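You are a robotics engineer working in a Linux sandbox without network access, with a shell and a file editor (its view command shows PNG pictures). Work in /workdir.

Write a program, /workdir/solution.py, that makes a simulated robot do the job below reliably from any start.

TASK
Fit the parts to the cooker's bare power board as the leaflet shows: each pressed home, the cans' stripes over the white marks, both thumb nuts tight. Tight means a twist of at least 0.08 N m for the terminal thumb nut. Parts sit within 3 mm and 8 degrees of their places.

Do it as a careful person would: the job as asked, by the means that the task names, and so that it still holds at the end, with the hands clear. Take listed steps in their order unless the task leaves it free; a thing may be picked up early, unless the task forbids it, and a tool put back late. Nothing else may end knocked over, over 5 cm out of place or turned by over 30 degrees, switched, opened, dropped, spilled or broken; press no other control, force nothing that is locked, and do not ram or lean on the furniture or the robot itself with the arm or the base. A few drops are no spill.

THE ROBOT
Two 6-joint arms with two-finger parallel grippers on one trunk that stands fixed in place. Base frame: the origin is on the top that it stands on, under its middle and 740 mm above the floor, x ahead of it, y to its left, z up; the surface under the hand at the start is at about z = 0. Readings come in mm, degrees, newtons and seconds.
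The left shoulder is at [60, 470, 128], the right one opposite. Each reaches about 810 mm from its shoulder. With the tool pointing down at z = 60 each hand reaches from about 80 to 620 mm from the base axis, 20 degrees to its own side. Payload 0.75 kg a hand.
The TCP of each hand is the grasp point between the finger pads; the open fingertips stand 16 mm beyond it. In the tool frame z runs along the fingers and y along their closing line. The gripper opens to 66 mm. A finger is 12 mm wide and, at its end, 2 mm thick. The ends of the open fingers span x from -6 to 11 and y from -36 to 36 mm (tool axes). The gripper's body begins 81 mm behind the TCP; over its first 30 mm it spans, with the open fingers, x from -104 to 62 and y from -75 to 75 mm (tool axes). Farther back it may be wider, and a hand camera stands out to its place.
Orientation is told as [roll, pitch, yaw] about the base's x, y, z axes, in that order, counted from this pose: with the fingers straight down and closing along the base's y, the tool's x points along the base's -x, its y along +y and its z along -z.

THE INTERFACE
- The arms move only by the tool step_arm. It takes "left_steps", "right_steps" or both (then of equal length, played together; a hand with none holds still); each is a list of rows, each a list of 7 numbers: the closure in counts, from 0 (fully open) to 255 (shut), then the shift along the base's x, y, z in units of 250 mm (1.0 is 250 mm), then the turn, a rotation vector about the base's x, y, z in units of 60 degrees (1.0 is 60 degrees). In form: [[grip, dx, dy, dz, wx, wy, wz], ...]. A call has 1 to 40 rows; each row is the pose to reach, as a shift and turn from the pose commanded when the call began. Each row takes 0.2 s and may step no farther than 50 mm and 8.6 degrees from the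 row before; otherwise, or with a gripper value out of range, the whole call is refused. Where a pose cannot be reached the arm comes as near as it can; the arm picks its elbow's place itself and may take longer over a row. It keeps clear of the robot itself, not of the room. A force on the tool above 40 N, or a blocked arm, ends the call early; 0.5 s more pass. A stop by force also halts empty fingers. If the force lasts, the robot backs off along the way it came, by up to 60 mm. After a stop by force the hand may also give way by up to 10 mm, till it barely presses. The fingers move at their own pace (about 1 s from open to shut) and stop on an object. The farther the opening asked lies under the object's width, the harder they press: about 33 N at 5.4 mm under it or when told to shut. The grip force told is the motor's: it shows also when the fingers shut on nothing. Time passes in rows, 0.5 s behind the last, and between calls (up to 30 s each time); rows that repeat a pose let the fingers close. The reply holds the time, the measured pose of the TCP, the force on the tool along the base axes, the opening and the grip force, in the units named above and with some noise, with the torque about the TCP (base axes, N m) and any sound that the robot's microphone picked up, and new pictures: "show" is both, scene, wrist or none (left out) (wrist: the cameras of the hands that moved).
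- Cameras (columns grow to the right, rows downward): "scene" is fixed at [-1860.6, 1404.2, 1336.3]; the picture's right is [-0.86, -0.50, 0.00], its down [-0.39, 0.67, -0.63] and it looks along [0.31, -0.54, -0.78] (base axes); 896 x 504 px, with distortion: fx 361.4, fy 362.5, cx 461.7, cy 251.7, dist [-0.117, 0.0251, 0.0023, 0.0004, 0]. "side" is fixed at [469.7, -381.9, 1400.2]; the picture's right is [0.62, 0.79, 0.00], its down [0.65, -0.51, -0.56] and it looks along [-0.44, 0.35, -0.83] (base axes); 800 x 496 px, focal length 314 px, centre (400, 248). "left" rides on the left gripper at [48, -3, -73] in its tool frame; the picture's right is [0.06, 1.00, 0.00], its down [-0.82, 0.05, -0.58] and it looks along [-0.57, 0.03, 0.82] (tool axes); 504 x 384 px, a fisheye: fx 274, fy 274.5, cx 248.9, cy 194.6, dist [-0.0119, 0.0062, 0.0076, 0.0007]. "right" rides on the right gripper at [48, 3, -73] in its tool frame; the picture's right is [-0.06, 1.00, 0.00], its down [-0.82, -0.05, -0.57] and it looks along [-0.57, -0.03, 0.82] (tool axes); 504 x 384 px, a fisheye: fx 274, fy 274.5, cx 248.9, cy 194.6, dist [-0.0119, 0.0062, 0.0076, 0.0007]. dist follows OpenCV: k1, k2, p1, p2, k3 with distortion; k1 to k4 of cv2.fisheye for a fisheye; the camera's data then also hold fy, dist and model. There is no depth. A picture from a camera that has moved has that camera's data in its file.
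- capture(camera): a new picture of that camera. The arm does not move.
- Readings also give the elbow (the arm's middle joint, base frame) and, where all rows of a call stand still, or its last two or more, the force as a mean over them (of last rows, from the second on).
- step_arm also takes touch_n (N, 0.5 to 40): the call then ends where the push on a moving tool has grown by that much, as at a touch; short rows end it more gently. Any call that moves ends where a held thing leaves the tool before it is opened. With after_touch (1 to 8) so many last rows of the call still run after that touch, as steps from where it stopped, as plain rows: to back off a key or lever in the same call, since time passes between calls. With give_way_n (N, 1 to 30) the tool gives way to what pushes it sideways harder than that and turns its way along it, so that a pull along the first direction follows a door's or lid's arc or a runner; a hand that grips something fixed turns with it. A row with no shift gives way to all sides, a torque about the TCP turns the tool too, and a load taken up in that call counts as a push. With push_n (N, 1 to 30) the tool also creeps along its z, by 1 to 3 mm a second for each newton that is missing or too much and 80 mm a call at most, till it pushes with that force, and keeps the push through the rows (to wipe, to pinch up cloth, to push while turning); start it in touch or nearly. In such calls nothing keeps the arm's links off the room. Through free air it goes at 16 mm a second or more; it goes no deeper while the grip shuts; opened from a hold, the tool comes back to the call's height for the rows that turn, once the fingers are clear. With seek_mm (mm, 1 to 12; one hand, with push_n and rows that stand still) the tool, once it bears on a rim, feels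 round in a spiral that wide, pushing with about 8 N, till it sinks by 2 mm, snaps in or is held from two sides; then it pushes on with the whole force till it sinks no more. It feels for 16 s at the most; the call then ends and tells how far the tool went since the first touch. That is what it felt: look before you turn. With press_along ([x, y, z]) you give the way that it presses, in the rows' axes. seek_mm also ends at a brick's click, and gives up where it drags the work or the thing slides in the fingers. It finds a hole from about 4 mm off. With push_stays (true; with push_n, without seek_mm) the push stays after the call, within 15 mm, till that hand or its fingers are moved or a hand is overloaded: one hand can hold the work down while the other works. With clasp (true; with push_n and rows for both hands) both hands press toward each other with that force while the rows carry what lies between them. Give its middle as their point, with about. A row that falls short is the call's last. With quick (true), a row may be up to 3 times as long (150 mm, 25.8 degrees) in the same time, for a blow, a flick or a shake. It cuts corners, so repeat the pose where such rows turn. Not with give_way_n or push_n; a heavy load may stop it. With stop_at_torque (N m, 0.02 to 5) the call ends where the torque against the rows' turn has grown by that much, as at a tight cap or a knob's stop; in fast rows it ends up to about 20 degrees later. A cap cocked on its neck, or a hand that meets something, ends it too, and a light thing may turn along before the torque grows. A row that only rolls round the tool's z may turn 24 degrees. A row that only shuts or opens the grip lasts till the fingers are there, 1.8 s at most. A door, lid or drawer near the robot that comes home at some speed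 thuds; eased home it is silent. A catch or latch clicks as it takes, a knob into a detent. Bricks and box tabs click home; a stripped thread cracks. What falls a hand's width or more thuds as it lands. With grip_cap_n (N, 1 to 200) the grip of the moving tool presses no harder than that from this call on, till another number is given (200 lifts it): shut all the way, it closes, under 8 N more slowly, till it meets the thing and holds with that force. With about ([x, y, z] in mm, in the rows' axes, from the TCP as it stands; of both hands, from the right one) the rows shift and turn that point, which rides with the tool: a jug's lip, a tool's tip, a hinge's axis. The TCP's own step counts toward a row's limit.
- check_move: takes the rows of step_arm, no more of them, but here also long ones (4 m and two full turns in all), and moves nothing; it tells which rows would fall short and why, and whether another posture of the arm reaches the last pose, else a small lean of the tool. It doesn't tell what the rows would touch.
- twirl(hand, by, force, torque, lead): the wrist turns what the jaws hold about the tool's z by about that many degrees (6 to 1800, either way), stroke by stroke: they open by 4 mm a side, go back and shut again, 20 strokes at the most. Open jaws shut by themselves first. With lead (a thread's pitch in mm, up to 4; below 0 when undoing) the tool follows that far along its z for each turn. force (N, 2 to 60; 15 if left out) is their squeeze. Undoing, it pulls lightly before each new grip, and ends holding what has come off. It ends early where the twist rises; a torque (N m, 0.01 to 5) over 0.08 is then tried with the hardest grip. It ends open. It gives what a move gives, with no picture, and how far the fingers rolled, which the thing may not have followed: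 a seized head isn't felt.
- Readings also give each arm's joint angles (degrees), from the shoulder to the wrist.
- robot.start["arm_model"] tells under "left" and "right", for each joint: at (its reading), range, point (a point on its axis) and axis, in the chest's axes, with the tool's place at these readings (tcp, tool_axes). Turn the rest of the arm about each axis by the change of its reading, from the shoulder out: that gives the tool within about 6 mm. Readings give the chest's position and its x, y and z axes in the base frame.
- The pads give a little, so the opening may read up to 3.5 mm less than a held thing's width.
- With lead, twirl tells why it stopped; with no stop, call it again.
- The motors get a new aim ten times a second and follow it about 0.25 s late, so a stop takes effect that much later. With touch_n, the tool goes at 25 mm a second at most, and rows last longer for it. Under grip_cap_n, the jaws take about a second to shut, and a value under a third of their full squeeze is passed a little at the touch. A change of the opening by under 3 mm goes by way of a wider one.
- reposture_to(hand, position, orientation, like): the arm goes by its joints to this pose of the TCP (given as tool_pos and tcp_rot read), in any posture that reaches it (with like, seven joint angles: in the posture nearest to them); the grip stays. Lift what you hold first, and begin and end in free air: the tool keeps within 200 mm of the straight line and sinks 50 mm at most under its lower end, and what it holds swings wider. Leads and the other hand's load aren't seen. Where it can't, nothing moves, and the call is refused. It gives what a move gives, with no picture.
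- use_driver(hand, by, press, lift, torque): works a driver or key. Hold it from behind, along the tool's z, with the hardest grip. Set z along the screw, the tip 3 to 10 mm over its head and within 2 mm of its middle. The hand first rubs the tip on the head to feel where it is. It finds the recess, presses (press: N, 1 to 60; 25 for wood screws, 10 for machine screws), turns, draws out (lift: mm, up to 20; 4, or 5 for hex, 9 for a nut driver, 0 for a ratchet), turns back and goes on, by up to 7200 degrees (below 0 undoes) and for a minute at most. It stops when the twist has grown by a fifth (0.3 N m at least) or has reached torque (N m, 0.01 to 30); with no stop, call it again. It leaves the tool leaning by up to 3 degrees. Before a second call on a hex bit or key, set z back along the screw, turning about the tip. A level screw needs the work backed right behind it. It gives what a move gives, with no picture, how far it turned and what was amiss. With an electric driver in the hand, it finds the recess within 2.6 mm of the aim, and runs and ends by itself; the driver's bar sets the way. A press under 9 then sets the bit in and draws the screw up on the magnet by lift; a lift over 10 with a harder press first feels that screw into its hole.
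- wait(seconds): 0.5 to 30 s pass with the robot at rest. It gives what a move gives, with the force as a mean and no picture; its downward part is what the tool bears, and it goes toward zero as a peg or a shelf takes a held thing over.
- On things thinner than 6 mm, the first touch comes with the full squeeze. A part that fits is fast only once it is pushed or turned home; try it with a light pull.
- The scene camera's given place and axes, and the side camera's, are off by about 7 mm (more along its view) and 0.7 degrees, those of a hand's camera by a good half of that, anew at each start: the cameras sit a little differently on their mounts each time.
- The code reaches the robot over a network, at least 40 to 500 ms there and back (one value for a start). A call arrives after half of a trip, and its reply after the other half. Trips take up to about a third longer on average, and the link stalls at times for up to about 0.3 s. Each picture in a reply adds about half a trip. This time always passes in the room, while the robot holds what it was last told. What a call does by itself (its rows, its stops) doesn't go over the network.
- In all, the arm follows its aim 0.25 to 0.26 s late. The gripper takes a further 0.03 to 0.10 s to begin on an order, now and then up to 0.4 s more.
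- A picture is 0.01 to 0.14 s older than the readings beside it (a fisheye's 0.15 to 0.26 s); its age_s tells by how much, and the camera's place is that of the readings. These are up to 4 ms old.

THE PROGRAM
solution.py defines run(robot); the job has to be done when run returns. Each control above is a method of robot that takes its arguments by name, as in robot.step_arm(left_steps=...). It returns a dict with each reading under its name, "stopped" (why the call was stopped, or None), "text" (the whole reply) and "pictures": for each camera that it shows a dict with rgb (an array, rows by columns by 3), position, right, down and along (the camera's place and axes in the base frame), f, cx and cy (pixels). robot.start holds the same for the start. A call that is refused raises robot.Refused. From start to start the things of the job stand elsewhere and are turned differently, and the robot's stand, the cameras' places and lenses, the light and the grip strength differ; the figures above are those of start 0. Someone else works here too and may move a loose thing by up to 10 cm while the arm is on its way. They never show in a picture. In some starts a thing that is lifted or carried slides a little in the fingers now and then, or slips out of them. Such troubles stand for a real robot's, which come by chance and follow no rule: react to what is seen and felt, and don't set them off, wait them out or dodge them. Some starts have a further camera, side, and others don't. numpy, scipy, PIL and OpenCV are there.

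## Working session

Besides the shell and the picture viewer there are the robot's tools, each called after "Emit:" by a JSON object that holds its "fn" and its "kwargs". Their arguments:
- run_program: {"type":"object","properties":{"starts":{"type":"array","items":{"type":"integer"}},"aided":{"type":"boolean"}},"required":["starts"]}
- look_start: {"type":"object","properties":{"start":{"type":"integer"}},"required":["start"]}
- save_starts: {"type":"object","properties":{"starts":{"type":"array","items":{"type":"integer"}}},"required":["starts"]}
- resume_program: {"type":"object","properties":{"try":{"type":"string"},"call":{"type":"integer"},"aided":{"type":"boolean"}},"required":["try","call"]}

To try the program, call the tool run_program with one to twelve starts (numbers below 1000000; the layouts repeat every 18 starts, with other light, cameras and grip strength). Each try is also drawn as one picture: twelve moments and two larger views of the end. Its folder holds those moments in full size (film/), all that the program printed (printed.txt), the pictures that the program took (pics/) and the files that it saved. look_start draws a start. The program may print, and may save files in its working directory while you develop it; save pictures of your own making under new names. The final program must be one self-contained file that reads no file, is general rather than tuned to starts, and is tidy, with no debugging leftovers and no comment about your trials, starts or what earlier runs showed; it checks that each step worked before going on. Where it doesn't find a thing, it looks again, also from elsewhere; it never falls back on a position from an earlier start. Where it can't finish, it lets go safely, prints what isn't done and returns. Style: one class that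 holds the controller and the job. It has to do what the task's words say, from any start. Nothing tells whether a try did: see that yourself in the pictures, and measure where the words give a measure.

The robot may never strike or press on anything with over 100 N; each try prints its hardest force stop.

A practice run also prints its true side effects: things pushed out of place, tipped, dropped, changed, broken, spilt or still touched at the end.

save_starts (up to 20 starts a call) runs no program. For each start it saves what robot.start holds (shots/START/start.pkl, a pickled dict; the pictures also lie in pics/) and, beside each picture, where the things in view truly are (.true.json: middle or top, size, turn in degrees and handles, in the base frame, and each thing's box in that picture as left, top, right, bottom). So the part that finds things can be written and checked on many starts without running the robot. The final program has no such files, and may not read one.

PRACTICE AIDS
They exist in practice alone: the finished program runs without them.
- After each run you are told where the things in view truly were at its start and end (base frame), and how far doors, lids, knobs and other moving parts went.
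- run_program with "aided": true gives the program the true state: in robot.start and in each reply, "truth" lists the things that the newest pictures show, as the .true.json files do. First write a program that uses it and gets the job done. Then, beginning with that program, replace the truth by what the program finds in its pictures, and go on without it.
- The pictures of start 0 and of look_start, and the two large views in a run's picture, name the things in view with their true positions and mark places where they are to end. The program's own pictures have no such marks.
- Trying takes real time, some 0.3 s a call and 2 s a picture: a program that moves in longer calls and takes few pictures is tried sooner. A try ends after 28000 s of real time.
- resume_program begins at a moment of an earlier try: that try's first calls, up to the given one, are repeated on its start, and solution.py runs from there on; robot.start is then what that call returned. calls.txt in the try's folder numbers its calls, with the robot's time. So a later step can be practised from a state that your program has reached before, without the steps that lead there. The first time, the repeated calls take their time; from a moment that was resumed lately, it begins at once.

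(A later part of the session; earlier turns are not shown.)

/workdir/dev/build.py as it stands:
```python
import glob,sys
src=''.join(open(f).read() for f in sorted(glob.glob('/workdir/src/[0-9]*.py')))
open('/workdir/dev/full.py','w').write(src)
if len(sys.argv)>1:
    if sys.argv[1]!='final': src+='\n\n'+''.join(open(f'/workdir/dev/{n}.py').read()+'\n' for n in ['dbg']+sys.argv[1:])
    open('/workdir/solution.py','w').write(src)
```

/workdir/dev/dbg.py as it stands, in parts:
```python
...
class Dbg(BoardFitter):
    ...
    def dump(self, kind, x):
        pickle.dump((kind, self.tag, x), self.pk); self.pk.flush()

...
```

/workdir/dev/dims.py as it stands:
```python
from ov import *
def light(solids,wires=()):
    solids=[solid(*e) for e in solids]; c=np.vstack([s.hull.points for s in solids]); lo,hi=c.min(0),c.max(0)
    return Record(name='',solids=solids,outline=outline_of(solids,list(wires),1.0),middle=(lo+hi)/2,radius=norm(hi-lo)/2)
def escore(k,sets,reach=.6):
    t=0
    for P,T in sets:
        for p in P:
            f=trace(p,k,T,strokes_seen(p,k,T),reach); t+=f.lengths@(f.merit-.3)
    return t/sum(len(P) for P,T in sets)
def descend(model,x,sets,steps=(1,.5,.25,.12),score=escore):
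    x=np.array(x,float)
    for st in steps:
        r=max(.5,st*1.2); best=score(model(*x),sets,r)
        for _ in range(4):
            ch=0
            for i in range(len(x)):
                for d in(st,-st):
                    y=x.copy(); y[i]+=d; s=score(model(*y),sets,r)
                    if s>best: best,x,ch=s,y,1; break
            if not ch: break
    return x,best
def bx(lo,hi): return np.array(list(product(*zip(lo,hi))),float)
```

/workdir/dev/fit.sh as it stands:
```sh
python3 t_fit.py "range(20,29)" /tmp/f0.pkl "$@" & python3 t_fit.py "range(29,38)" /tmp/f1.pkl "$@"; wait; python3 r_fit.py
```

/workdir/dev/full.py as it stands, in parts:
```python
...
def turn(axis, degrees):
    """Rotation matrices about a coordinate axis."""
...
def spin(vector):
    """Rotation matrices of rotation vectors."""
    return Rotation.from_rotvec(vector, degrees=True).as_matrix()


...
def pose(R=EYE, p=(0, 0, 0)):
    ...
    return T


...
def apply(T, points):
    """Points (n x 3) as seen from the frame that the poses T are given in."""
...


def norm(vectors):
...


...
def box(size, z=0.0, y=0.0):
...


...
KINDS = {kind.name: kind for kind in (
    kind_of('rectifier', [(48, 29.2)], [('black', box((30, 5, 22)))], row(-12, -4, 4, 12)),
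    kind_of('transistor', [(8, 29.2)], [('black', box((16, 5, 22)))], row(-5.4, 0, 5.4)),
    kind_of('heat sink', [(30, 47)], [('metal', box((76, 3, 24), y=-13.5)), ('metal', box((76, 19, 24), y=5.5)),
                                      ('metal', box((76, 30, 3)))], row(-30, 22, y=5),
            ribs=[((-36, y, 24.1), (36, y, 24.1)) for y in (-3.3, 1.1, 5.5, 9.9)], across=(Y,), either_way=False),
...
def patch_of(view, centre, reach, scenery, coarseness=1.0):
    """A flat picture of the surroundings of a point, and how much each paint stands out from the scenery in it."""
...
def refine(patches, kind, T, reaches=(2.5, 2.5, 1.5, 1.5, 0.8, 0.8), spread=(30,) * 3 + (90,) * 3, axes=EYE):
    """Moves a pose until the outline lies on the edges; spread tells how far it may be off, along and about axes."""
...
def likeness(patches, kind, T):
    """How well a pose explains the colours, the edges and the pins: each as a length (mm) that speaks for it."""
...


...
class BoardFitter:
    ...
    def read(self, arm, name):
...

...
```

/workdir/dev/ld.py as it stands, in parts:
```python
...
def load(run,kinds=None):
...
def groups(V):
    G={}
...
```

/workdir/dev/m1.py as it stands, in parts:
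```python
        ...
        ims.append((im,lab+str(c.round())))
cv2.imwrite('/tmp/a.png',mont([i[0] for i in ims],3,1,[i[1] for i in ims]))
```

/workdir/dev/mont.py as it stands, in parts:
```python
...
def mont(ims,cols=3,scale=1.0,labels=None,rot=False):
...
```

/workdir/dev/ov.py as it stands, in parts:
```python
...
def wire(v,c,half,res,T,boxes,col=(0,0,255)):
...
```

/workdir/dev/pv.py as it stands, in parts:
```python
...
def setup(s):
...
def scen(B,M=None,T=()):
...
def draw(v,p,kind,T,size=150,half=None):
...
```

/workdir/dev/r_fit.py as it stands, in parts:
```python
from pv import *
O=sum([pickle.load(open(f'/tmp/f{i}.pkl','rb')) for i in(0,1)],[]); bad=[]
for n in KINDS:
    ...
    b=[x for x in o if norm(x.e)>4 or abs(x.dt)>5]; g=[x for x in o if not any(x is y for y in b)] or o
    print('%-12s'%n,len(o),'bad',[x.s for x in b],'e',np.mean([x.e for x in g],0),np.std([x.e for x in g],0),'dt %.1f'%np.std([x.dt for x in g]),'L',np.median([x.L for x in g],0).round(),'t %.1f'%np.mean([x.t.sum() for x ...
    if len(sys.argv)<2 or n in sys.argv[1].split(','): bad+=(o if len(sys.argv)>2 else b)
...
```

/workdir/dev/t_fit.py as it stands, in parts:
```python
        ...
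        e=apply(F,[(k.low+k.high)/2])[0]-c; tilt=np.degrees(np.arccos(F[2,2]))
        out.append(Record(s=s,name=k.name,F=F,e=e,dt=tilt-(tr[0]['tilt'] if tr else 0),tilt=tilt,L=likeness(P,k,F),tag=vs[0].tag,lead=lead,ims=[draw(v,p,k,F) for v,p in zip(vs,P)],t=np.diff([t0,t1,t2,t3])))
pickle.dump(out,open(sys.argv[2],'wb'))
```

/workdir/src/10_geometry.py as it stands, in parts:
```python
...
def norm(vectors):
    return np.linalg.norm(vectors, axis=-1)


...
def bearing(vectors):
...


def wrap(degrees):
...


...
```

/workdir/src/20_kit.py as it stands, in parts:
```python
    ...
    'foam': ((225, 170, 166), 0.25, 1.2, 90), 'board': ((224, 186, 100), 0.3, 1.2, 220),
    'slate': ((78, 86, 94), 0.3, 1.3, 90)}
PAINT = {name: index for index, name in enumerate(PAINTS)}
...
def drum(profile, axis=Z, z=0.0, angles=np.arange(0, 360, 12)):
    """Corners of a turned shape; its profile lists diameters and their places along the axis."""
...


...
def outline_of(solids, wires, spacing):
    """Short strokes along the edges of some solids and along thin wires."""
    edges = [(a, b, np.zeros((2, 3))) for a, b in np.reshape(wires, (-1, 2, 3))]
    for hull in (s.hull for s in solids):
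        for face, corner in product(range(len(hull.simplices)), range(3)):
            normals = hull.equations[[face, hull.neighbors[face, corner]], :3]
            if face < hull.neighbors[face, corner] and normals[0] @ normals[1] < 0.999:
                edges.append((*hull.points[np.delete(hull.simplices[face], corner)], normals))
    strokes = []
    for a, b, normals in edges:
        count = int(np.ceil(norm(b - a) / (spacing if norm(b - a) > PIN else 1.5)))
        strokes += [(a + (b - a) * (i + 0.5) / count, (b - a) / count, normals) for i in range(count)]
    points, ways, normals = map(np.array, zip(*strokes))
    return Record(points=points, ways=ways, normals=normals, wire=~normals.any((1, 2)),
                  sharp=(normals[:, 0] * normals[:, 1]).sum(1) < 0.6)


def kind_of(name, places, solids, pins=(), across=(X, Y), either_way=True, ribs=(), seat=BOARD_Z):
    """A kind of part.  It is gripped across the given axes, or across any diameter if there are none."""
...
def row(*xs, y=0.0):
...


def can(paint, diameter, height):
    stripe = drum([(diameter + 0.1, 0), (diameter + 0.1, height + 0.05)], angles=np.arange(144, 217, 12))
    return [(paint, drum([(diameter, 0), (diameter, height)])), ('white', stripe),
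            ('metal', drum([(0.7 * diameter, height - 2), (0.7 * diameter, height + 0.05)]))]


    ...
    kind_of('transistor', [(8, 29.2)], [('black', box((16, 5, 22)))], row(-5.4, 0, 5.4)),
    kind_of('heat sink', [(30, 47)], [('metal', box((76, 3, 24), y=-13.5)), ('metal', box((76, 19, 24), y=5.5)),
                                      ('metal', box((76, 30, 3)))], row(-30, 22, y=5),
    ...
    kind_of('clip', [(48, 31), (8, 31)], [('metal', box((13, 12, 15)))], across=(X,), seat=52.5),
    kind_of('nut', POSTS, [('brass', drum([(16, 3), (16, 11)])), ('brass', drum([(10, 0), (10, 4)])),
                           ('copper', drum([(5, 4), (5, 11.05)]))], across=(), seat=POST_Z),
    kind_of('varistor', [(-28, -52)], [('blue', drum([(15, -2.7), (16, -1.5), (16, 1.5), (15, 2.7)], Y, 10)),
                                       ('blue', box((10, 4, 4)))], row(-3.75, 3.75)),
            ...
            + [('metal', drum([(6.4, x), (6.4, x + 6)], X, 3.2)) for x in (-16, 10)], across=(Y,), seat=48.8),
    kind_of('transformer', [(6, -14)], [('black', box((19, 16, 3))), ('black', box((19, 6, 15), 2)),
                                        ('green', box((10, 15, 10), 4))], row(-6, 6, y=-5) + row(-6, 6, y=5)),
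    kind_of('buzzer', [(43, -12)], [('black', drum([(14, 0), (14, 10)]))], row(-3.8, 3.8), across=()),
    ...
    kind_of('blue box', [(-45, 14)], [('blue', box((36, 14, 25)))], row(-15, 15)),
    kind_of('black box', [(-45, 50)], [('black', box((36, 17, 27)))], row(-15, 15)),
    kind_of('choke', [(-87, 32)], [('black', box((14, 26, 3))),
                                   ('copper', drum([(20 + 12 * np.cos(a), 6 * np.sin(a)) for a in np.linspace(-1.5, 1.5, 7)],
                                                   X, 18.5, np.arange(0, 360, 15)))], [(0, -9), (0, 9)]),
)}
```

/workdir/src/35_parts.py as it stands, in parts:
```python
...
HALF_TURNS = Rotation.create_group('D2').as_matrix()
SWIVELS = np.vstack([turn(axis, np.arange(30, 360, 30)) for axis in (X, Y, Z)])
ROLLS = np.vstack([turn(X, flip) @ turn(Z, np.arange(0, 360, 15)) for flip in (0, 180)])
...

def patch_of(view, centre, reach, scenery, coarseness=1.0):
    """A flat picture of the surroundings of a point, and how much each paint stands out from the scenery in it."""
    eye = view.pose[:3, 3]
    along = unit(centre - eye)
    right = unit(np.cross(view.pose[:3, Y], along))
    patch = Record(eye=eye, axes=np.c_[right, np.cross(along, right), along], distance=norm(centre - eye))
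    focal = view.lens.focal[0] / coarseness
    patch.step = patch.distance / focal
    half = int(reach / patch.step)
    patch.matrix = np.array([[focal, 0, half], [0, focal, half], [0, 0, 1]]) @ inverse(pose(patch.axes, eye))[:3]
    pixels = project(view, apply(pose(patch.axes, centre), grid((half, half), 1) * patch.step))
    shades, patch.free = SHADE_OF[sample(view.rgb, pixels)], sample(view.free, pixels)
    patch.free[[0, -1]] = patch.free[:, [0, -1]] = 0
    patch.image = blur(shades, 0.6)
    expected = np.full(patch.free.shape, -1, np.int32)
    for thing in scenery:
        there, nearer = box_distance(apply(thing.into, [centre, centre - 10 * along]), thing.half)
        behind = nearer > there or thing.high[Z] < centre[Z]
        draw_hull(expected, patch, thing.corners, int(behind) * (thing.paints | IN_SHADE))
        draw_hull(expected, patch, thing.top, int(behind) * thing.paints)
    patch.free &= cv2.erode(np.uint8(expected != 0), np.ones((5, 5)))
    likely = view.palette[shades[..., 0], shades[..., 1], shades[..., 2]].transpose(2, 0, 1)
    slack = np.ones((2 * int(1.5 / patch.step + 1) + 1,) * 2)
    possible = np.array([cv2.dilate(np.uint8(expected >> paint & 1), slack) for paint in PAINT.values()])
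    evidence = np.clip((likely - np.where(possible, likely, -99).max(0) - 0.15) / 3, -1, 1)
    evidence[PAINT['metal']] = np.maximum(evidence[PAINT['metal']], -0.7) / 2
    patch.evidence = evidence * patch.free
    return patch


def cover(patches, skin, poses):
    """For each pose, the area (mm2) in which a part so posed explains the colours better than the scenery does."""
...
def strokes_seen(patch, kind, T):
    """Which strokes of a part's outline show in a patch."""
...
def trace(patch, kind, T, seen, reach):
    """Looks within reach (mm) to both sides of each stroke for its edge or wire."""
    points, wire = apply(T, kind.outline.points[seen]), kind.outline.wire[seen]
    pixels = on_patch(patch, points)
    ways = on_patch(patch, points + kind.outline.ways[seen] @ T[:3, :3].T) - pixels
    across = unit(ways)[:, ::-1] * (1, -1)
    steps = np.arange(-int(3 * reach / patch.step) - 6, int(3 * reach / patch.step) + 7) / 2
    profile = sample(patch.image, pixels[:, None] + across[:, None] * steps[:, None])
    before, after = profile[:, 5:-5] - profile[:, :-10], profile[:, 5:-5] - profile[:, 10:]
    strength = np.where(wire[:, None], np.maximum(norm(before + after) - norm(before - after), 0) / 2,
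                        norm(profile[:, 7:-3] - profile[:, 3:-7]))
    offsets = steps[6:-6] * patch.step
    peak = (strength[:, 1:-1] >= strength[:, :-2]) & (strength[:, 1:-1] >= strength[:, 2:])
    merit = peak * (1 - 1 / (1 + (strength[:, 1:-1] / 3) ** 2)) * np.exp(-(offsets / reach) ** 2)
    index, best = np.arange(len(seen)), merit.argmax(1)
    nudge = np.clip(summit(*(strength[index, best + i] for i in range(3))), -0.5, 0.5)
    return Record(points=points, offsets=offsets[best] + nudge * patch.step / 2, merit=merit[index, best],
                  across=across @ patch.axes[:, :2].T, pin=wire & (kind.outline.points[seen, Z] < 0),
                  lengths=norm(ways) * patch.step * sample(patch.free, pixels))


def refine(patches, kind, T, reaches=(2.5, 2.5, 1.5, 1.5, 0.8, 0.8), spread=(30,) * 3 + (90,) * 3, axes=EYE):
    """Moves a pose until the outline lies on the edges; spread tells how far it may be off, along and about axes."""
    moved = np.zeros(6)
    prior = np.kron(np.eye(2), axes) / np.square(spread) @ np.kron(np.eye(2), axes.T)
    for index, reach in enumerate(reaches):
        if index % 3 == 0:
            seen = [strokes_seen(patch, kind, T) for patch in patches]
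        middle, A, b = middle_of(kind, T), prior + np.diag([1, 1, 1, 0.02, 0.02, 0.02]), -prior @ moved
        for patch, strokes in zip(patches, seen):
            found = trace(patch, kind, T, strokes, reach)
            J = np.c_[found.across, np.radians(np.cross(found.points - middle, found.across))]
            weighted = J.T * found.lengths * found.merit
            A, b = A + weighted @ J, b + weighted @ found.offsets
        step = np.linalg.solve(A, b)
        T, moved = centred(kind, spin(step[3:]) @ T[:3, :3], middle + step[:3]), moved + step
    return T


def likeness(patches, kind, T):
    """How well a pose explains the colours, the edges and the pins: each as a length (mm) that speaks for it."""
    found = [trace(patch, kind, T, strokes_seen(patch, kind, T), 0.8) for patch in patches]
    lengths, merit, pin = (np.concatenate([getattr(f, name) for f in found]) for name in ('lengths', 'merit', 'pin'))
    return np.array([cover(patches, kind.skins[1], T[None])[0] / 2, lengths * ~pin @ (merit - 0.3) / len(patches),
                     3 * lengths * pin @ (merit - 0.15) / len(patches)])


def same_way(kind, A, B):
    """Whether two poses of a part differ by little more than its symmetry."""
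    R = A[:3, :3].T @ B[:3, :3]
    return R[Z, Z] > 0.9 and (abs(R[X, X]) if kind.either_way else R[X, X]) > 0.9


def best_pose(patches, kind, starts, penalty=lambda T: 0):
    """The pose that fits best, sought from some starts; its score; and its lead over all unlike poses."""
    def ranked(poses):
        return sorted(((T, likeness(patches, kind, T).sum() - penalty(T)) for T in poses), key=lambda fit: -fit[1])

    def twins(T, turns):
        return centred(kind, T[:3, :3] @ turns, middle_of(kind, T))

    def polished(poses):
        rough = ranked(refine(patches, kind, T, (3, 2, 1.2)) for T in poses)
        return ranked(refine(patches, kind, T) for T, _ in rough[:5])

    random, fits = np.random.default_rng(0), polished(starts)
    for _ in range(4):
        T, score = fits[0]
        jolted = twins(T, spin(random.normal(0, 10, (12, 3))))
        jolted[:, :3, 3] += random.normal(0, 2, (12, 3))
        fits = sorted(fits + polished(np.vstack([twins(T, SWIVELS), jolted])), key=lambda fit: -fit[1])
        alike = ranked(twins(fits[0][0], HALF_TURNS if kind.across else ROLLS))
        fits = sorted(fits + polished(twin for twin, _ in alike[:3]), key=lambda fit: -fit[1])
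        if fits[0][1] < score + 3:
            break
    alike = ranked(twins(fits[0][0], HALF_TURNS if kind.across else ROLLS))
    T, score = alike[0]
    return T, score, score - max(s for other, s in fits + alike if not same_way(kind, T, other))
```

```bash
cd /workdir/dev; cat > z.py <<'E'
from dims import *
O=sum([pickle.load(open(f'/tmp/f{i}.pkl','rb')) for i in(0,1)],[]); G={}; ims=[]
for s in range(20,38):
    B,M,T,V=setup(s); S=scen(B,M,T)
    for n,c,vs in groups(V):
        k=KINDS.get(kn(n))
        if k is None or k.name not in('heat sink','choke','transformer','nut','varistor','buzzer','black box'): continue
        tr=[t for t in T if t['name']==n and norm(t['centre']-c)<3][0]; c=apply(M,[c])[0]; P=[patch_of(v,c,k.radius+12,S) for v in vs]
        o=[x for x in O if x.s==s and x.tag==vs[0].tag]
        if k.name in('nut','varistor'): F=refine(P,k,pose(B[:3,:3],(*c[:2],21)),spread=(5,5,.1,.01,.01,5))
        elif k.name=='heat sink' or norm(o[0].e)>4:
            R=M[:3,:3]@spin(turn(Z,np.arange(0,360,10))[:,:,0]*tr['tilt'])@turn(Z,tr['yaw'])
            Fs=[refine(P,k,pose(r,c-r@(k.low+k.high)/2)) for r in R]+[o[0].F]; F=max(Fs,key=lambda F:likeness(P,k,F)[1:].sum())
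            print(s,k.name,likeness(P,k,F),o[0].L,apply(F,[(k.low+k.high)/2])[0]-c,np.degrees(np.arccos(F[2,2]))-tr['tilt'])
            if k.name=='heat sink': ims+=[draw(v,p,k,F,200) for v,p in zip(vs,P)][:2]
        else: F=o[0].F
        for p in P: p.evidence=np.float16(p.evidence)
        G.setdefault(k.name,[]).append((P,F))
pickle.dump(G,open('/tmp/G.pkl','wb'))
cv2.imwrite('/tmp/a.png',mont(ims,9,1))
E
time python3 z.py
```

```text
20 heat sink [450.89 156.33   6.85] [448.56 155.99   6.87] [-0.06  0.84 -0.89] -1.7571632623518951
21 heat sink [373.62 243.96   2.23] [374.   243.96   2.23] [1.86 2.03 7.05] 145.59542696710767
22 heat sink [505.11 164.16  13.85] [505.07 163.64  13.85] [-0.    0.32  0.71] -1.333716621682001
23 heat sink [272.56 215.78   0.  ] [213.54 190.2    0.  ] [ 0.23 -0.77  0.65] 0.4991973183181653
24 heat sink [323.12 176.91   9.64] [324.05 176.91   9.64] [ 0.75  1.32 -2.18] -1.2408015107002797
25 heat sink [423.73 220.96  16.42] [422.7  220.96  16.42] [ 0.57 -1.03 -2.28] -1.6039179529127665
26 heat sink [379.34 270.54   0.  ] [433.69 210.58   3.13] [1.29 0.9  1.39] 0.5602726123648119
27 heat sink [386.75 297.41   0.78] [386.75 297.41   0.78] [-1.9  -0.09  6.54] 141.21025914563734
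28 black box [259.29  44.19   0.95] [291.5   23.45  -1.73] [ 3.62  0.67 -0.64] -0.7618246921613405
28 heat sink [371.23 236.88   4.77] [371.39 236.88   4.77] [-0.72  0.44  6.22] 178.00876102987672
29 heat sink [324.24 272.72   0.  ] [379.09 257.83   3.32] [0.56 0.23 0.18] 1.0371042441403393
30 heat sink [456.43 358.07   0.  ] [456.43 358.07   0.  ] [ 0.65  0.09 -0.45] 1.175889494794344
31 heat sink [563.05 189.95  12.54] [563.05 189.95  12.54] [ 0.69 -0.33  2.02] -0.4031178447222885
32 heat sink [340.29 255.94  -1.58] [340.82 255.94  -1.58] [ 2.98 -0.26  5.7 ] 139.58016268738714
33 heat sink [252.65 250.18  -1.87] [251.7  250.18  -1.87] [1.44 7.95 2.69] 85.50031975875763
34 heat sink [376.45 288.3    0.  ] [376.45 288.3    0.  ] [ 0.33 -0.06  0.75] 1.9484894009599465
35 heat sink [293.99 257.41   0.  ] [326.6  240.39   0.  ] [-0.49  0.15  0.73] 4.152969125450905
36 heat sink [278.57 243.15   0.  ] [247.29 213.83  -3.49] [-1.97  0.68 -0.41] -3.091379174487791
37 heat sink [397.03 321.07   0.  ] [397.19 321.07   0.  ] [1.93 1.8  0.53] 2.3589559394943223
real	0m28.656s
user	0m26.852s
sys	0m1.416s
```

```bash
cd /workdir/dev; cat > z.py <<'E'
from dims import *
G=pickle.load(open('/tmp/G.pkl','rb'))
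def cal(name,model,x0,idx,sp=None):
    sets=[G[name][i] for i in idx]
    for it in range(2):
        x0,b=descend(model,x0,sets,(.8,.4,.2) if it==0 else (.3,.15)); k=model(*x0); sets=[(P,refine(P,k,F,(1.5,.8,.8),**({'spread':sp} if sp else {}))) for P,F in sets]
    print(name,x0,b,flush=True)
pins=lambda n:[((x,y,-.8),(x,y,-6.2)) for x,y in KINDS[n].pins]
if sys.argv[1]=='0':
  cal('heat sink',lambda w,a,b,h:light([('metal',box((76,w,24),y=-15+w/2)),('metal',box((76,19,h),y=5.5)),('metal',box((76,30,3)))],pins('heat sink')+[((-36,y,h+.1),(36,y,h+.1)) for y in np.linspace(a,b,4)]),(3,-3.3,9.9,24),[3,6,9,10,14,17])
  cal('nut',lambda d,z,h,i:light([('brass',drum([(d,z),(d,h)])),('copper',drum([(i,5),(i,h+.05)]))]),(16,1,11,5),range(0,30,3),(5,5,1,.01,.01,5))
  cal('varistor',lambda d,t,z,e:light([('blue',drum([(d-2*e,-t/2),(d,-t/2+e),(d,t/2-e),(d-2*e,t/2)],Y,z))]),(16,5.4,10,.8),range(6),(5,5,.1,.01,.01,5))
else:
  cal('choke',lambda w,d,t,D,r,z:light([('black',box((w,d,t))),('copper',drum([(D-2*r+2*r*np.cos(a),r*np.sin(a)) for a in np.linspace(-1.5,1.5,7)],X,z,np.arange(0,360,15)))],pins('choke')),(14,26,3,31,6,18.5),range(0,18,2))
  cal('transformer',lambda w,d,t,W,D,H,a,b,z0,z1:light([('black',box((w,d,t))),('black',box((W,D,H-2),2)),('green',box((a,b,z1-z0),z0))],pins('transformer')),(19,16,3,19,6,17,10,15,4,14),[0,1,2,4,6,15,16])
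E
python3 z.py 0 & python3 z.py 1; wait
```

```text
choke [13.5  25.3   2.85 30.7   5.55 18.65] 33.19080598916159
heat sink [ 3.45 -4.05  9.9  23.6 ] 224.791611618188
nut [16.55  3.5  10.65  5.4 ] 33.43497652377341
varistor [15.2   5.35  8.7   0.  ] 12.664812786924152
transformer [18.05 16.    2.4  18.85  6.95 16.8  10.3  13.95  4.2  14.55] 28.871437594421163
```

```bash
cd /workdir/dev; python3 - <<'E'
p='/workdir/src/20_kit.py'; s=open(p).read()
a=s.index("    kind_of('heat sink'"); b=s.index("    kind_of('nut'")
s=s[:a]+'''    kind_of('heat sink', [(30, 47)], [('metal', box((76, 30, 3))), ('metal', box((76, 3, 24), y=-13.5)),
                                      ('metal', box((76, 1.2, 24), y=14.4)), ('fins', box((75.9, 27, 23.8), y=1))],
            row(-30, 22, y=5), across=(Y,), either_way=False,
            ribs=[((-37, y, 23.9), (37, y, 23.9)) for y in (-4, 0.6, 5.2, 9.8)]),
    kind_of('clip', [(48, 30.85), (8, 30.85)], [('metal', box((13, 12, 14.5)))], across=(X,), seat=53),
'''+s[b:]
s=s.replace("""[('black', box((19, 16, 3))), ('black', box((19, 6, 15), 2)),
                                        ('green', box((10, 15, 10), 4))]""","""[('green', box((10, 14, 10.3), 4.2)), ('black', box((18.4, 16, 2.5))),
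                                        ('black', box((19, 7, 15), 2))]""")
s=s.replace("""[('black', box((14, 26, 3))),
                                   ('copper', drum([(20 + 12 * np.cos(a), 6 * np.sin(a)) for a in np.linspace(-1.5, 1.5, 7)],
                                                   X, 18.5, np.arange(0, 360, 15)))]""","""[('copper', drum([(20 + 11 * np.cos(a), 5.6 * np.sin(a)) for a in np.linspace(-1.5, 1.5, 7)],
                                                   X, 18.6, np.arange(0, 360, 15))), ('black', box((14, 26, 3)))]""")
s=s.replace("'slate': ((78, 86, 94), 0.3, 1.3, 90)}","'slate': ((78, 86, 94), 0.3, 1.3, 90), 'fins': ((215, 203, 186), 0.12, 1.5, 60)}")
s=s.replace("for hull in (s.hull for s in solids):","for hull in (s.hull for s in solids if s.paint != PAINT['fins']):")
open(p,'w').write(s)
p='/workdir/src/35_parts.py'; s=open(p).read()
s=s.replace("""    evidence[PAINT['metal']] = np.maximum(evidence[PAINT['metal']], -0.7) / 2
""","""    metal, stripes = np.maximum(evidence[PAINT['metal']], -0.7) / 2, striped(patch.image[..., 1], 6 / patch.step)
    evidence[PAINT['metal']], evidence[PAINT['fins']] = metal - stripes / 2, (metal + stripes) / 2
""")
s=s.replace("def patch_of(",'''def striped(image, period):
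    """From 0 to 1: how strongly an image shows stripes that are at most so many pixels apart."""
    disc = cv2.getStructuringElement(cv2.MORPH_ELLIPSE, (2 * int(period / 2) + 1,) * 2)
    ripple = cv2.morphologyEx(image, cv2.MORPH_CLOSE, disc) - cv2.morphologyEx(image, cv2.MORPH_OPEN, disc)
    return np.clip(cv2.morphologyEx(ripple, cv2.MORPH_OPEN, disc) / 4 - 0.15, 0, 1)


def patch_of(''')
open(p,'w').write(s)
E
python3 build.py; time sh fit.sh "heat sink,choke,transformer"; python3 r_fit.py "heat sink" all >/dev/null
```

```text
heat sink    18 bad [26, 30] e [ 0.49  0.21 -0.18] [1.03 0.84 1.46] dt 1.8 L [566. 326.   0.] t 2.3 lead [ 1.  9. 15. 21.] badlead [56. 61.]
transformer  18 bad [] e [0.26 0.29 0.03] [1.19 0.84 0.95] dt 1.2 L [83. 57.  0.] t 1.2 lead [49. 55. 62. 62.] badlead []
choke        18 bad [] e [ 0.59 -0.29 -0.29] [1.09 0.72 1.09] dt 1.5 L [274.  53.  15.] t 1.2 lead [ 43.  78.  99. 100.] badlead []
real	0m49.749s
user	1m34.793s
sys	0m0.896s
```

View /tmp/b.png

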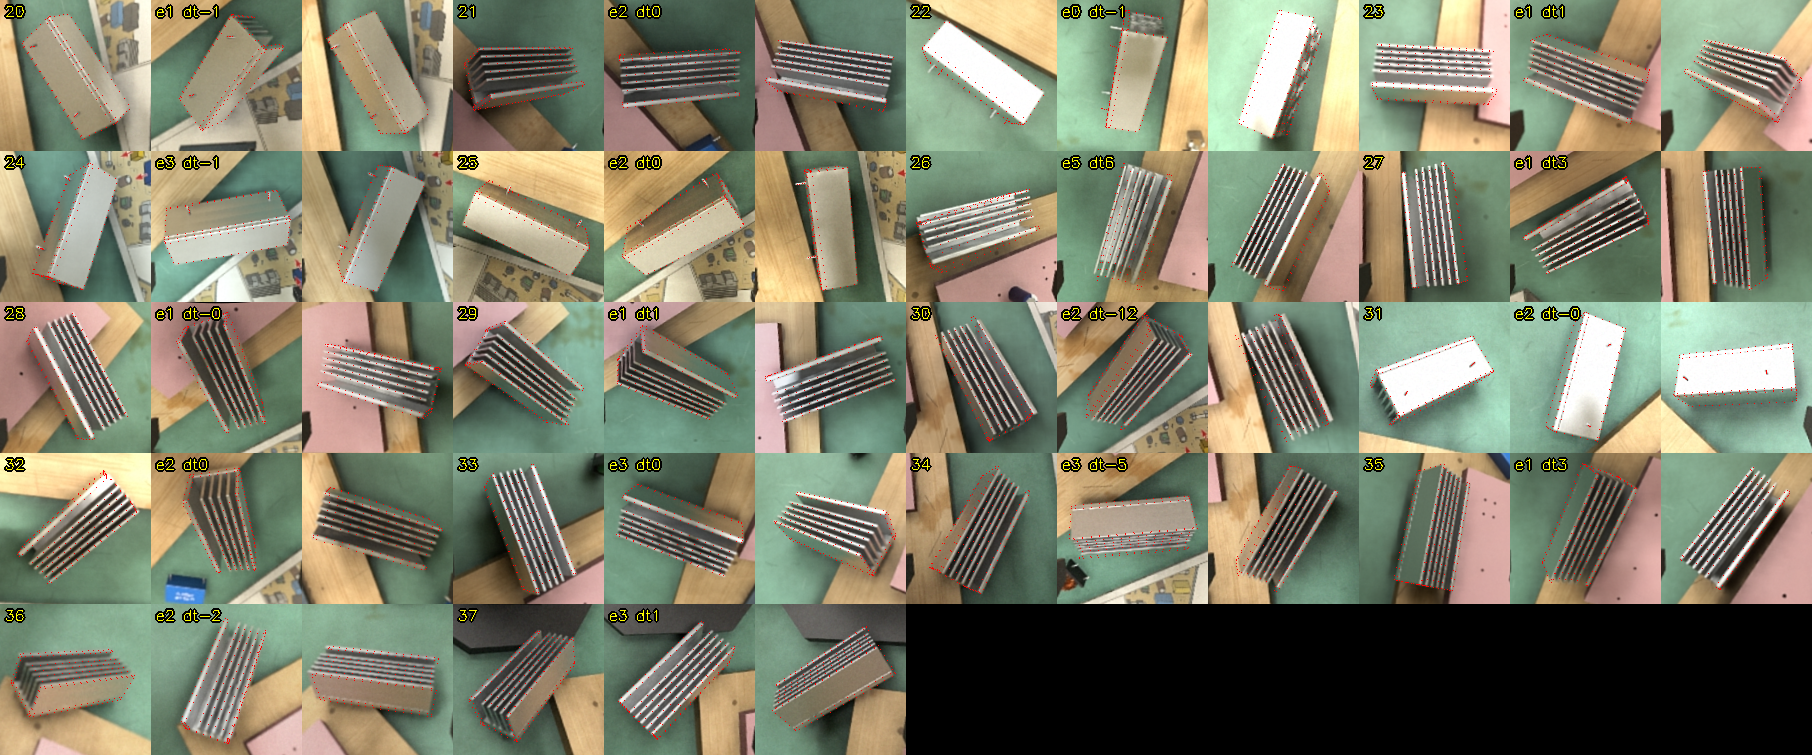

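```bash
cd /workdir/dev; python3 - <<'E'
p='/workdir/src/35_parts.py'; s=open(p).read()
s=s.replace("""    points, wire = apply(T, kind.outline.points[seen]), kind.outline.wire[seen]
""","""    points, wire = apply(T, kind.outline.points[seen]), kind.outline.wire[seen]
    pin = wire & (kind.outline.points[seen, Z] < 0)
""")
s=s.replace("""    strength = np.where(wire[:, None], np.maximum(norm(before + after) - norm(before - after), 0) / 2,
                        norm(profile[:, 7:-3] - profile[:, 3:-7]))
""","""    ridge = np.maximum(norm(before + after) - norm(before - after), 0) / 2 * (pin[:, None] | (before[..., 1] > 0))
    strength = np.where(wire[:, None], ridge, norm(profile[:, 7:-3] - profile[:, 3:-7]))
""").replace("pin=wire & (kind.outline.points[seen, Z] < 0),","pin=pin,")
a=s.index("    random, fits = np.random.default_rng(0), polished(starts)"); b=s.index("    alike = ranked(twins(fits[0][0], HALF_TURNS if kind.across else ROLLS))\n    T, score")
s=s[:a]+'''    random, fits, scores = np.random.default_rng(0), polished(starts), [-np.inf] * 2
    while fits[0][1] > scores[-2] + 2 and len(scores) < 9:
        T, score = fits[0]
        scores.append(score)
        trials = twins(T, np.vstack([random.choice(SWIVELS, 16, False), spin(random.normal(0, 150 / kind.radius, (20, 3)))]))
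        trials[:, :3, 3] += random.normal(0, 1, (len(trials), 3)) * random.uniform(0, 3, (len(trials), 1))
        alike = ranked(twins(T, HALF_TURNS if kind.across else ROLLS))[:4]
        fits = sorted(fits + polished(trials) + polished(twin for twin, _ in alike), key=lambda fit: -fit[1])
'''+s[b:]
open(p,'w').write(s)
p='/workdir/src/10_geometry.py'; s=open(p).read()
s=s.replace("return np.linalg.norm(vectors, axis=-1)","return np.sqrt(np.einsum('...i,...i', vectors, vectors))")
open(p,'w').write(s)
p='/workdir/dev/t_fit.py'; s=open(p).read()
s=s.replace("lead=lead,","lead=lead,dy=wrap((bearing((M[:3,:3].T@F[:3,:3])[:,0])-tr[0]['yaw'])*(1+k.either_way))/(1+k.either_way),xz=F[2,0],")
open(p,'w').write(s)
p='/workdir/dev/r_fit.py'; s=open(p).read()
s=s.replace("'badlead'","'yaw',[(x.s,round(x.dy),round(x.xz,1).item(),round(x.lead)) for x in o if abs(x.dy)>8 and abs(x.xz)<.85],'badlead'")
open(p,'w').write(s)
E
python3 build.py; time sh fit.sh
```

```text
heat sink    18 bad [30] e [ 0.52  0.26 -0.09] [1.03 0.82 1.36] dt 1.4 L [565. 342.   0.] t 2.5 lead [ 1.  9. 26. 35.] yaw [] badlead [15.]
transformer  18 bad [] e [0.28 0.29 0.01] [1.17 0.85 0.93] dt 0.8 L [83. 57.  0.] t 1.6 lead [50. 55. 61. 63.] yaw [] badlead []
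buzzer       18 bad [25] e [ 0.08 -0.01  0.02] [1.19 0.83 0.93] dt 1.7 L [46. 25. 14.] t 1.6 lead [0. 0. 0. 0.] yaw [(25, -37, -0.2, 1), (27, 88, 0.0, 0), (28, -43, 0.3, 0), (30, -40, -0.0, 0), (31, 29, 0.0, 0)] badlead [1.]
blue can     36 bad [] e [ 0.22 -0.1   0.53] [0.93 0.84 0.9 ] dt 1.2 L [91. 54. 13.] t 2.2 lead [ 1.  2.  8. 10.] yaw [(22, 176, 0.5, 1), (37, 177, 0.6, 2)] badlead []
brown can    18 bad [] e [ 0.24  0.   -0.22] [1.24 1.03 1.37] dt 1.1 L [188.  55.  14.] t 2.6 lead [1. 3. 3. 4.] yaw [(21, 179, 0.2, 4), (22, 179, 0.7, 6), (24, -179, 0.5, 6), (28, -180, 0.5, 1)] badlead []
yellow box   18 bad [30] e [ 0.2  -0.17 -0.3 ] [1.22 0.68 1.06] dt 1.4 L [372.  65.  15.] t 1.3 lead [12. 14. 14. 15.] yaw [] badlead [0.]
blue box     18 bad [] e [0.11 0.16 0.42] [1.03 0.94 0.99] dt 1.4 L [474.  66.  12.] t 1.2 lead [3. 3. 5. 7.] yaw [] badlead []
black box    18 bad [28] e [ 0.11 -0.   -0.27] [0.95 0.86 0.87] dt 0.9 L [387.  56.  13.] t 1.2 lead [3. 4. 4. 5.] yaw [] badlead [2.]
choke        18 bad [] e [ 0.62 -0.29 -0.24] [1.07 0.72 1.19] dt 1.2 L [274.  53.  16.] t 1.8 lead [ 53.  79. 100. 100.] yaw [] badlead []
real	2m53.645s
user	5m34.110s
sys	0m0.836s
```

```bash
cd /workdir/dev; cat > show.py <<'E'
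from dims import *
O=sum([pickle.load(open(f'/tmp/f{i}.pkl','rb')) for i in(0,1)],[]); ims=[]
for x in O:
    if eval(sys.argv[1]):
        B,M,T,V=setup(x.s); k=KINDS[x.name]; print(x.s,x.name,x.L,x.lead)
        for v in V:
            if v.tag==x.tag: ims.append(draw(v,Record(eye=v.pose[:3,3]),k,x.F,200,k.radius+5))
cv2.imwrite('/tmp/a.png',mont(ims,9,1))
E
python3 show.py "('can' in x.name and abs(x.dy)>20 and abs(x.xz)<.85) or (x.name,x.s) in (('heat sink',30),('black box',28),('buzzer',25),('heat sink',22),('heat sink',24),('heat sink',20))"
```

```text
20 heat sink [448.92 176.66   6.52] 56.81473463682994
21 brown can [180.48  33.32   3.24] 4.165689324357032
22 brown can [195.78  44.25  12.56] 5.667881998101194
22 blue can [88.06 31.95  4.01] 0.8212175837265079
22 heat sink [564.52 152.33  13.97] 1.3661534907148507
24 brown can [198.81  50.77   4.15] 5.8550881061001405
24 heat sink [321.14 192.54   8.64] 9.491085249130094
25 buzzer [31.99 14.29  0.  ] 0.8259785335626759
28 brown can [181.48  33.76   3.48] 0.9893846346345185
28 black box [291.5   23.45  -1.73] 1.584047294445213
30 heat sink [682.83 149.09   0.  ] 15.393870027177059
37 blue can [96.01 43.09  6.26] 1.753691782483088
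```

View /tmp/a.png

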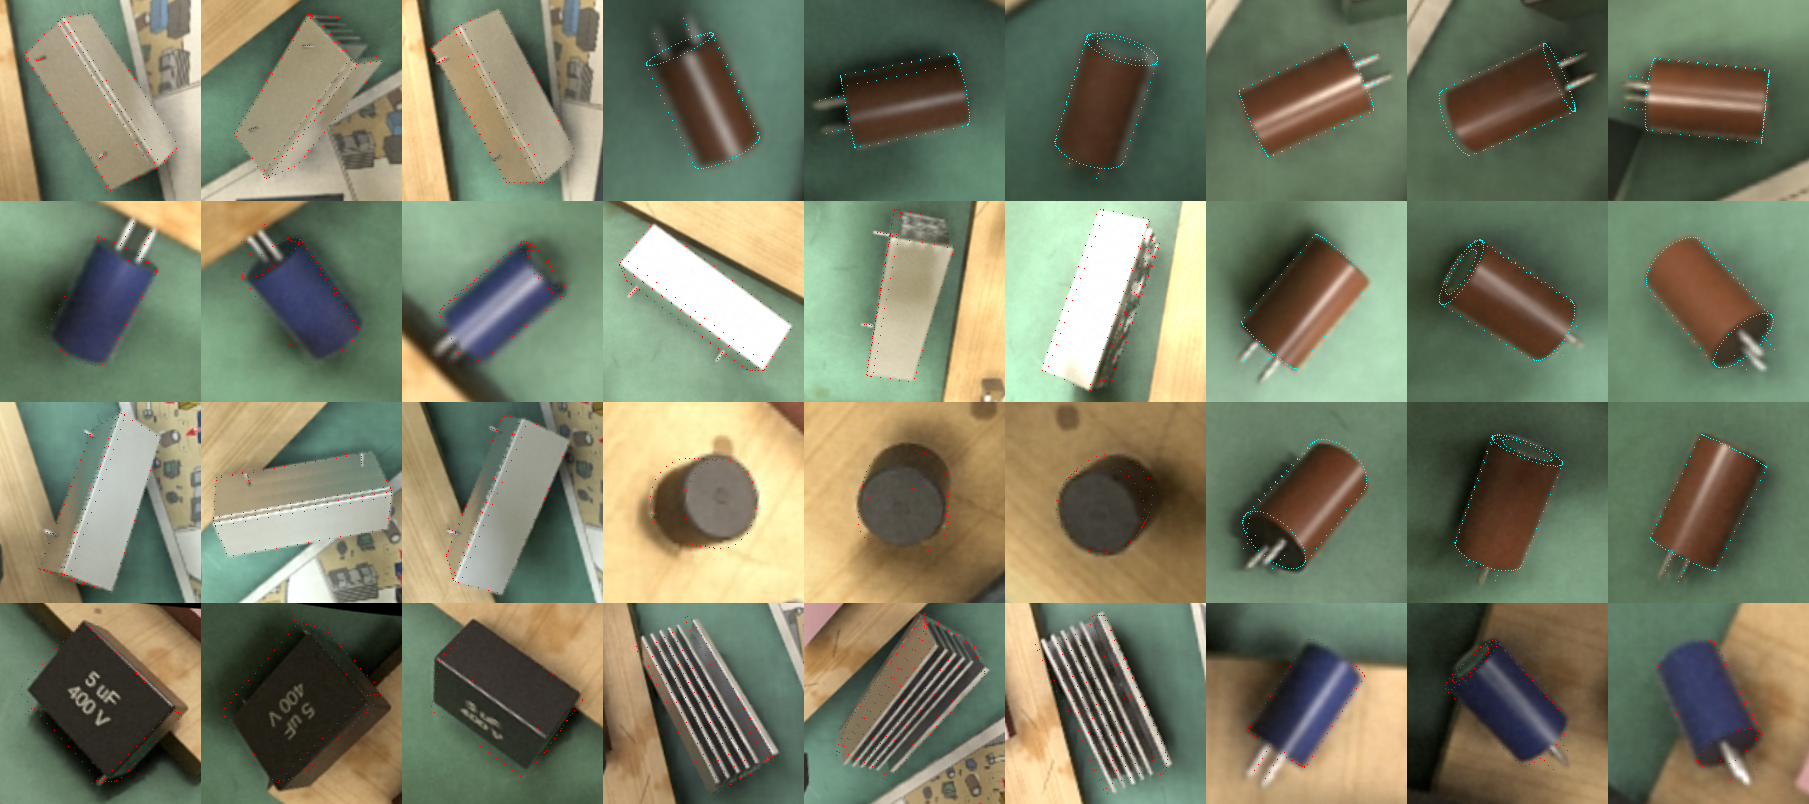

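```bash
cd /workdir/dev; python3 - <<'E'
p='/workdir/src/35_parts.py'; s=open(p).read()
a=s.index("def likeness"); b=s.index("def same_way")
s=s[:a]+'''def crowding(found):
    """For each stroke, how many lines of the outline run together there in the picture."""
    sideways, lengthwise = found.across @ found.spots.T, found.across @ (found.spots[:, ::-1] * (1, -1)).T
    apart = (sideways - sideways.diagonal()[:, None]) ** 2 + (lengthwise - lengthwise.diagonal()[:, None]) ** 2 / 16
    return np.maximum(np.exp(-apart) * (found.across @ found.across.T) ** 2 @ found.lengths / 7, 1)


def likeness(patches, kind, T):
    """A score for how well a pose explains the colours, the edges and the pins; and the share of its outline that is found."""
    found = [trace(patch, kind, T, strokes_seen(patch, kind, T), 0.8) for patch in patches]
    lengths = np.concatenate([each.lengths / crowding(each) for each in found]) / len(patches)
    merit, pin = (np.concatenate([getattr(each, name) for each in found]) for name in ('merit', 'pin'))
    score = cover(patches, kind.skins[1], T[None])[0] / 4 + lengths @ np.where(pin, 5 * (merit - 0.15), merit - 0.3)
    return score, lengths @ merit / (lengths.sum() + 3)


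'''+s[b:]
s=s.replace("across=across @ patch.axes[:, :2].T, pin=pin,","across=across, spots=pixels * patch.step, pin=pin,")
s=s.replace("""            J = np.c_[found.across, np.radians(np.cross(found.points - middle, found.across))]""","""            across = found.across @ patch.axes[:, :2].T
            J = np.hstack([across, np.radians(np.cross(found.points - middle, across))])""")
s=s.replace("likeness(patches, kind, T).sum()","likeness(patches, kind, T)[0]").replace("(strength[:, 1:-1] / 3) ** 2","(strength[:, 1:-1] / 2.2) ** 2")
s=s.replace("for T, _ in rough[:5])","for T, _ in rough[:6])")
open(p,'w').write(s)
p='/workdir/src/20_kit.py'; s=open(p).read()
s=s.replace("""            ('metal', drum([(0.7 * diameter""","""            ('black', drum([(diameter - 1, -0.05), (diameter - 1, 2)])),
            ('metal', drum([(0.7 * diameter""")
open(p,'w').write(s)
E
sed -i "s/L=likeness(P,k,F)/L=np.array(likeness(P,k,F))*(1,100)/" t_fit.py; sed -i "s/'badlead',np.round(\[x.lead for x in b\]))/'share',np.sort([x.L[1] for x in g])[:3].round(),'bad',np.round([(x.lead,x.L[1]) for x in b]).tolist())/; s/'e',np.mean(\[x.e for x in g\],0),np.std(\[x.e for x in g\],0),//" r_fit.py
python3 build.py; time sh fit.sh
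```

```text
heat sink    18 bad [30] dt 1.1 L [586.  73.] t 3.0 lead [29. 37. 46. 49.] yaw [] share [48. 52. 58.] bad [[79.0, 60.0]]
transformer  18 bad [] dt 0.9 L [106.  64.] t 1.5 lead [43. 44. 50. 51.] yaw [] share [54. 56. 57.] bad []
buzzer       18 bad [25] dt 1.7 L [75. 70.] t 1.6 lead [0. 0. 0. 0.] yaw [(23, 33, 0.0, 0), (25, 86, -0.4, 0), (27, 28, -0.0, 0), (28, 16, -0.1, 0), (30, 33, -0.0, 0), (31, 80, 0.0, 0), (33, 9, 0.0, 0)] share [63. 67. 67.] bad [[0.0, 43.0]]
blue can     36 bad [] dt 1.1 L [115.  71.] t 2.6 lead [4. 5. 6. 6.] yaw [] share [56. 57. 65.] bad []
brown can    18 bad [] dt 1.4 L [163.  66.] t 3.5 lead [2. 3. 4. 9.] yaw [] share [49. 50. 57.] bad []
yellow box   18 bad [30] dt 1.3 L [279.  73.] t 1.1 lead [21. 24. 26. 27.] yaw [] share [57. 62. 64.] bad [[1.0, 5.0]]
blue box     18 bad [] dt 0.9 L [333.  69.] t 1.1 lead [ 6. 12. 16. 19.] yaw [] share [54. 56. 58.] bad []
black box    18 bad [] dt 1.1 L [265.  66.] t 1.3 lead [ 5.  6.  9. 11.] yaw [] share [54. 54. 55.] bad []
choke        18 bad [25] dt 1.1 L [220.  65.] t 1.6 lead [41. 43. 74. 78.] yaw [] share [54. 58. 59.] bad [[89.0, 60.0]]
real	3m15.629s
user	6m5.374s
sys	0m0.759s
```

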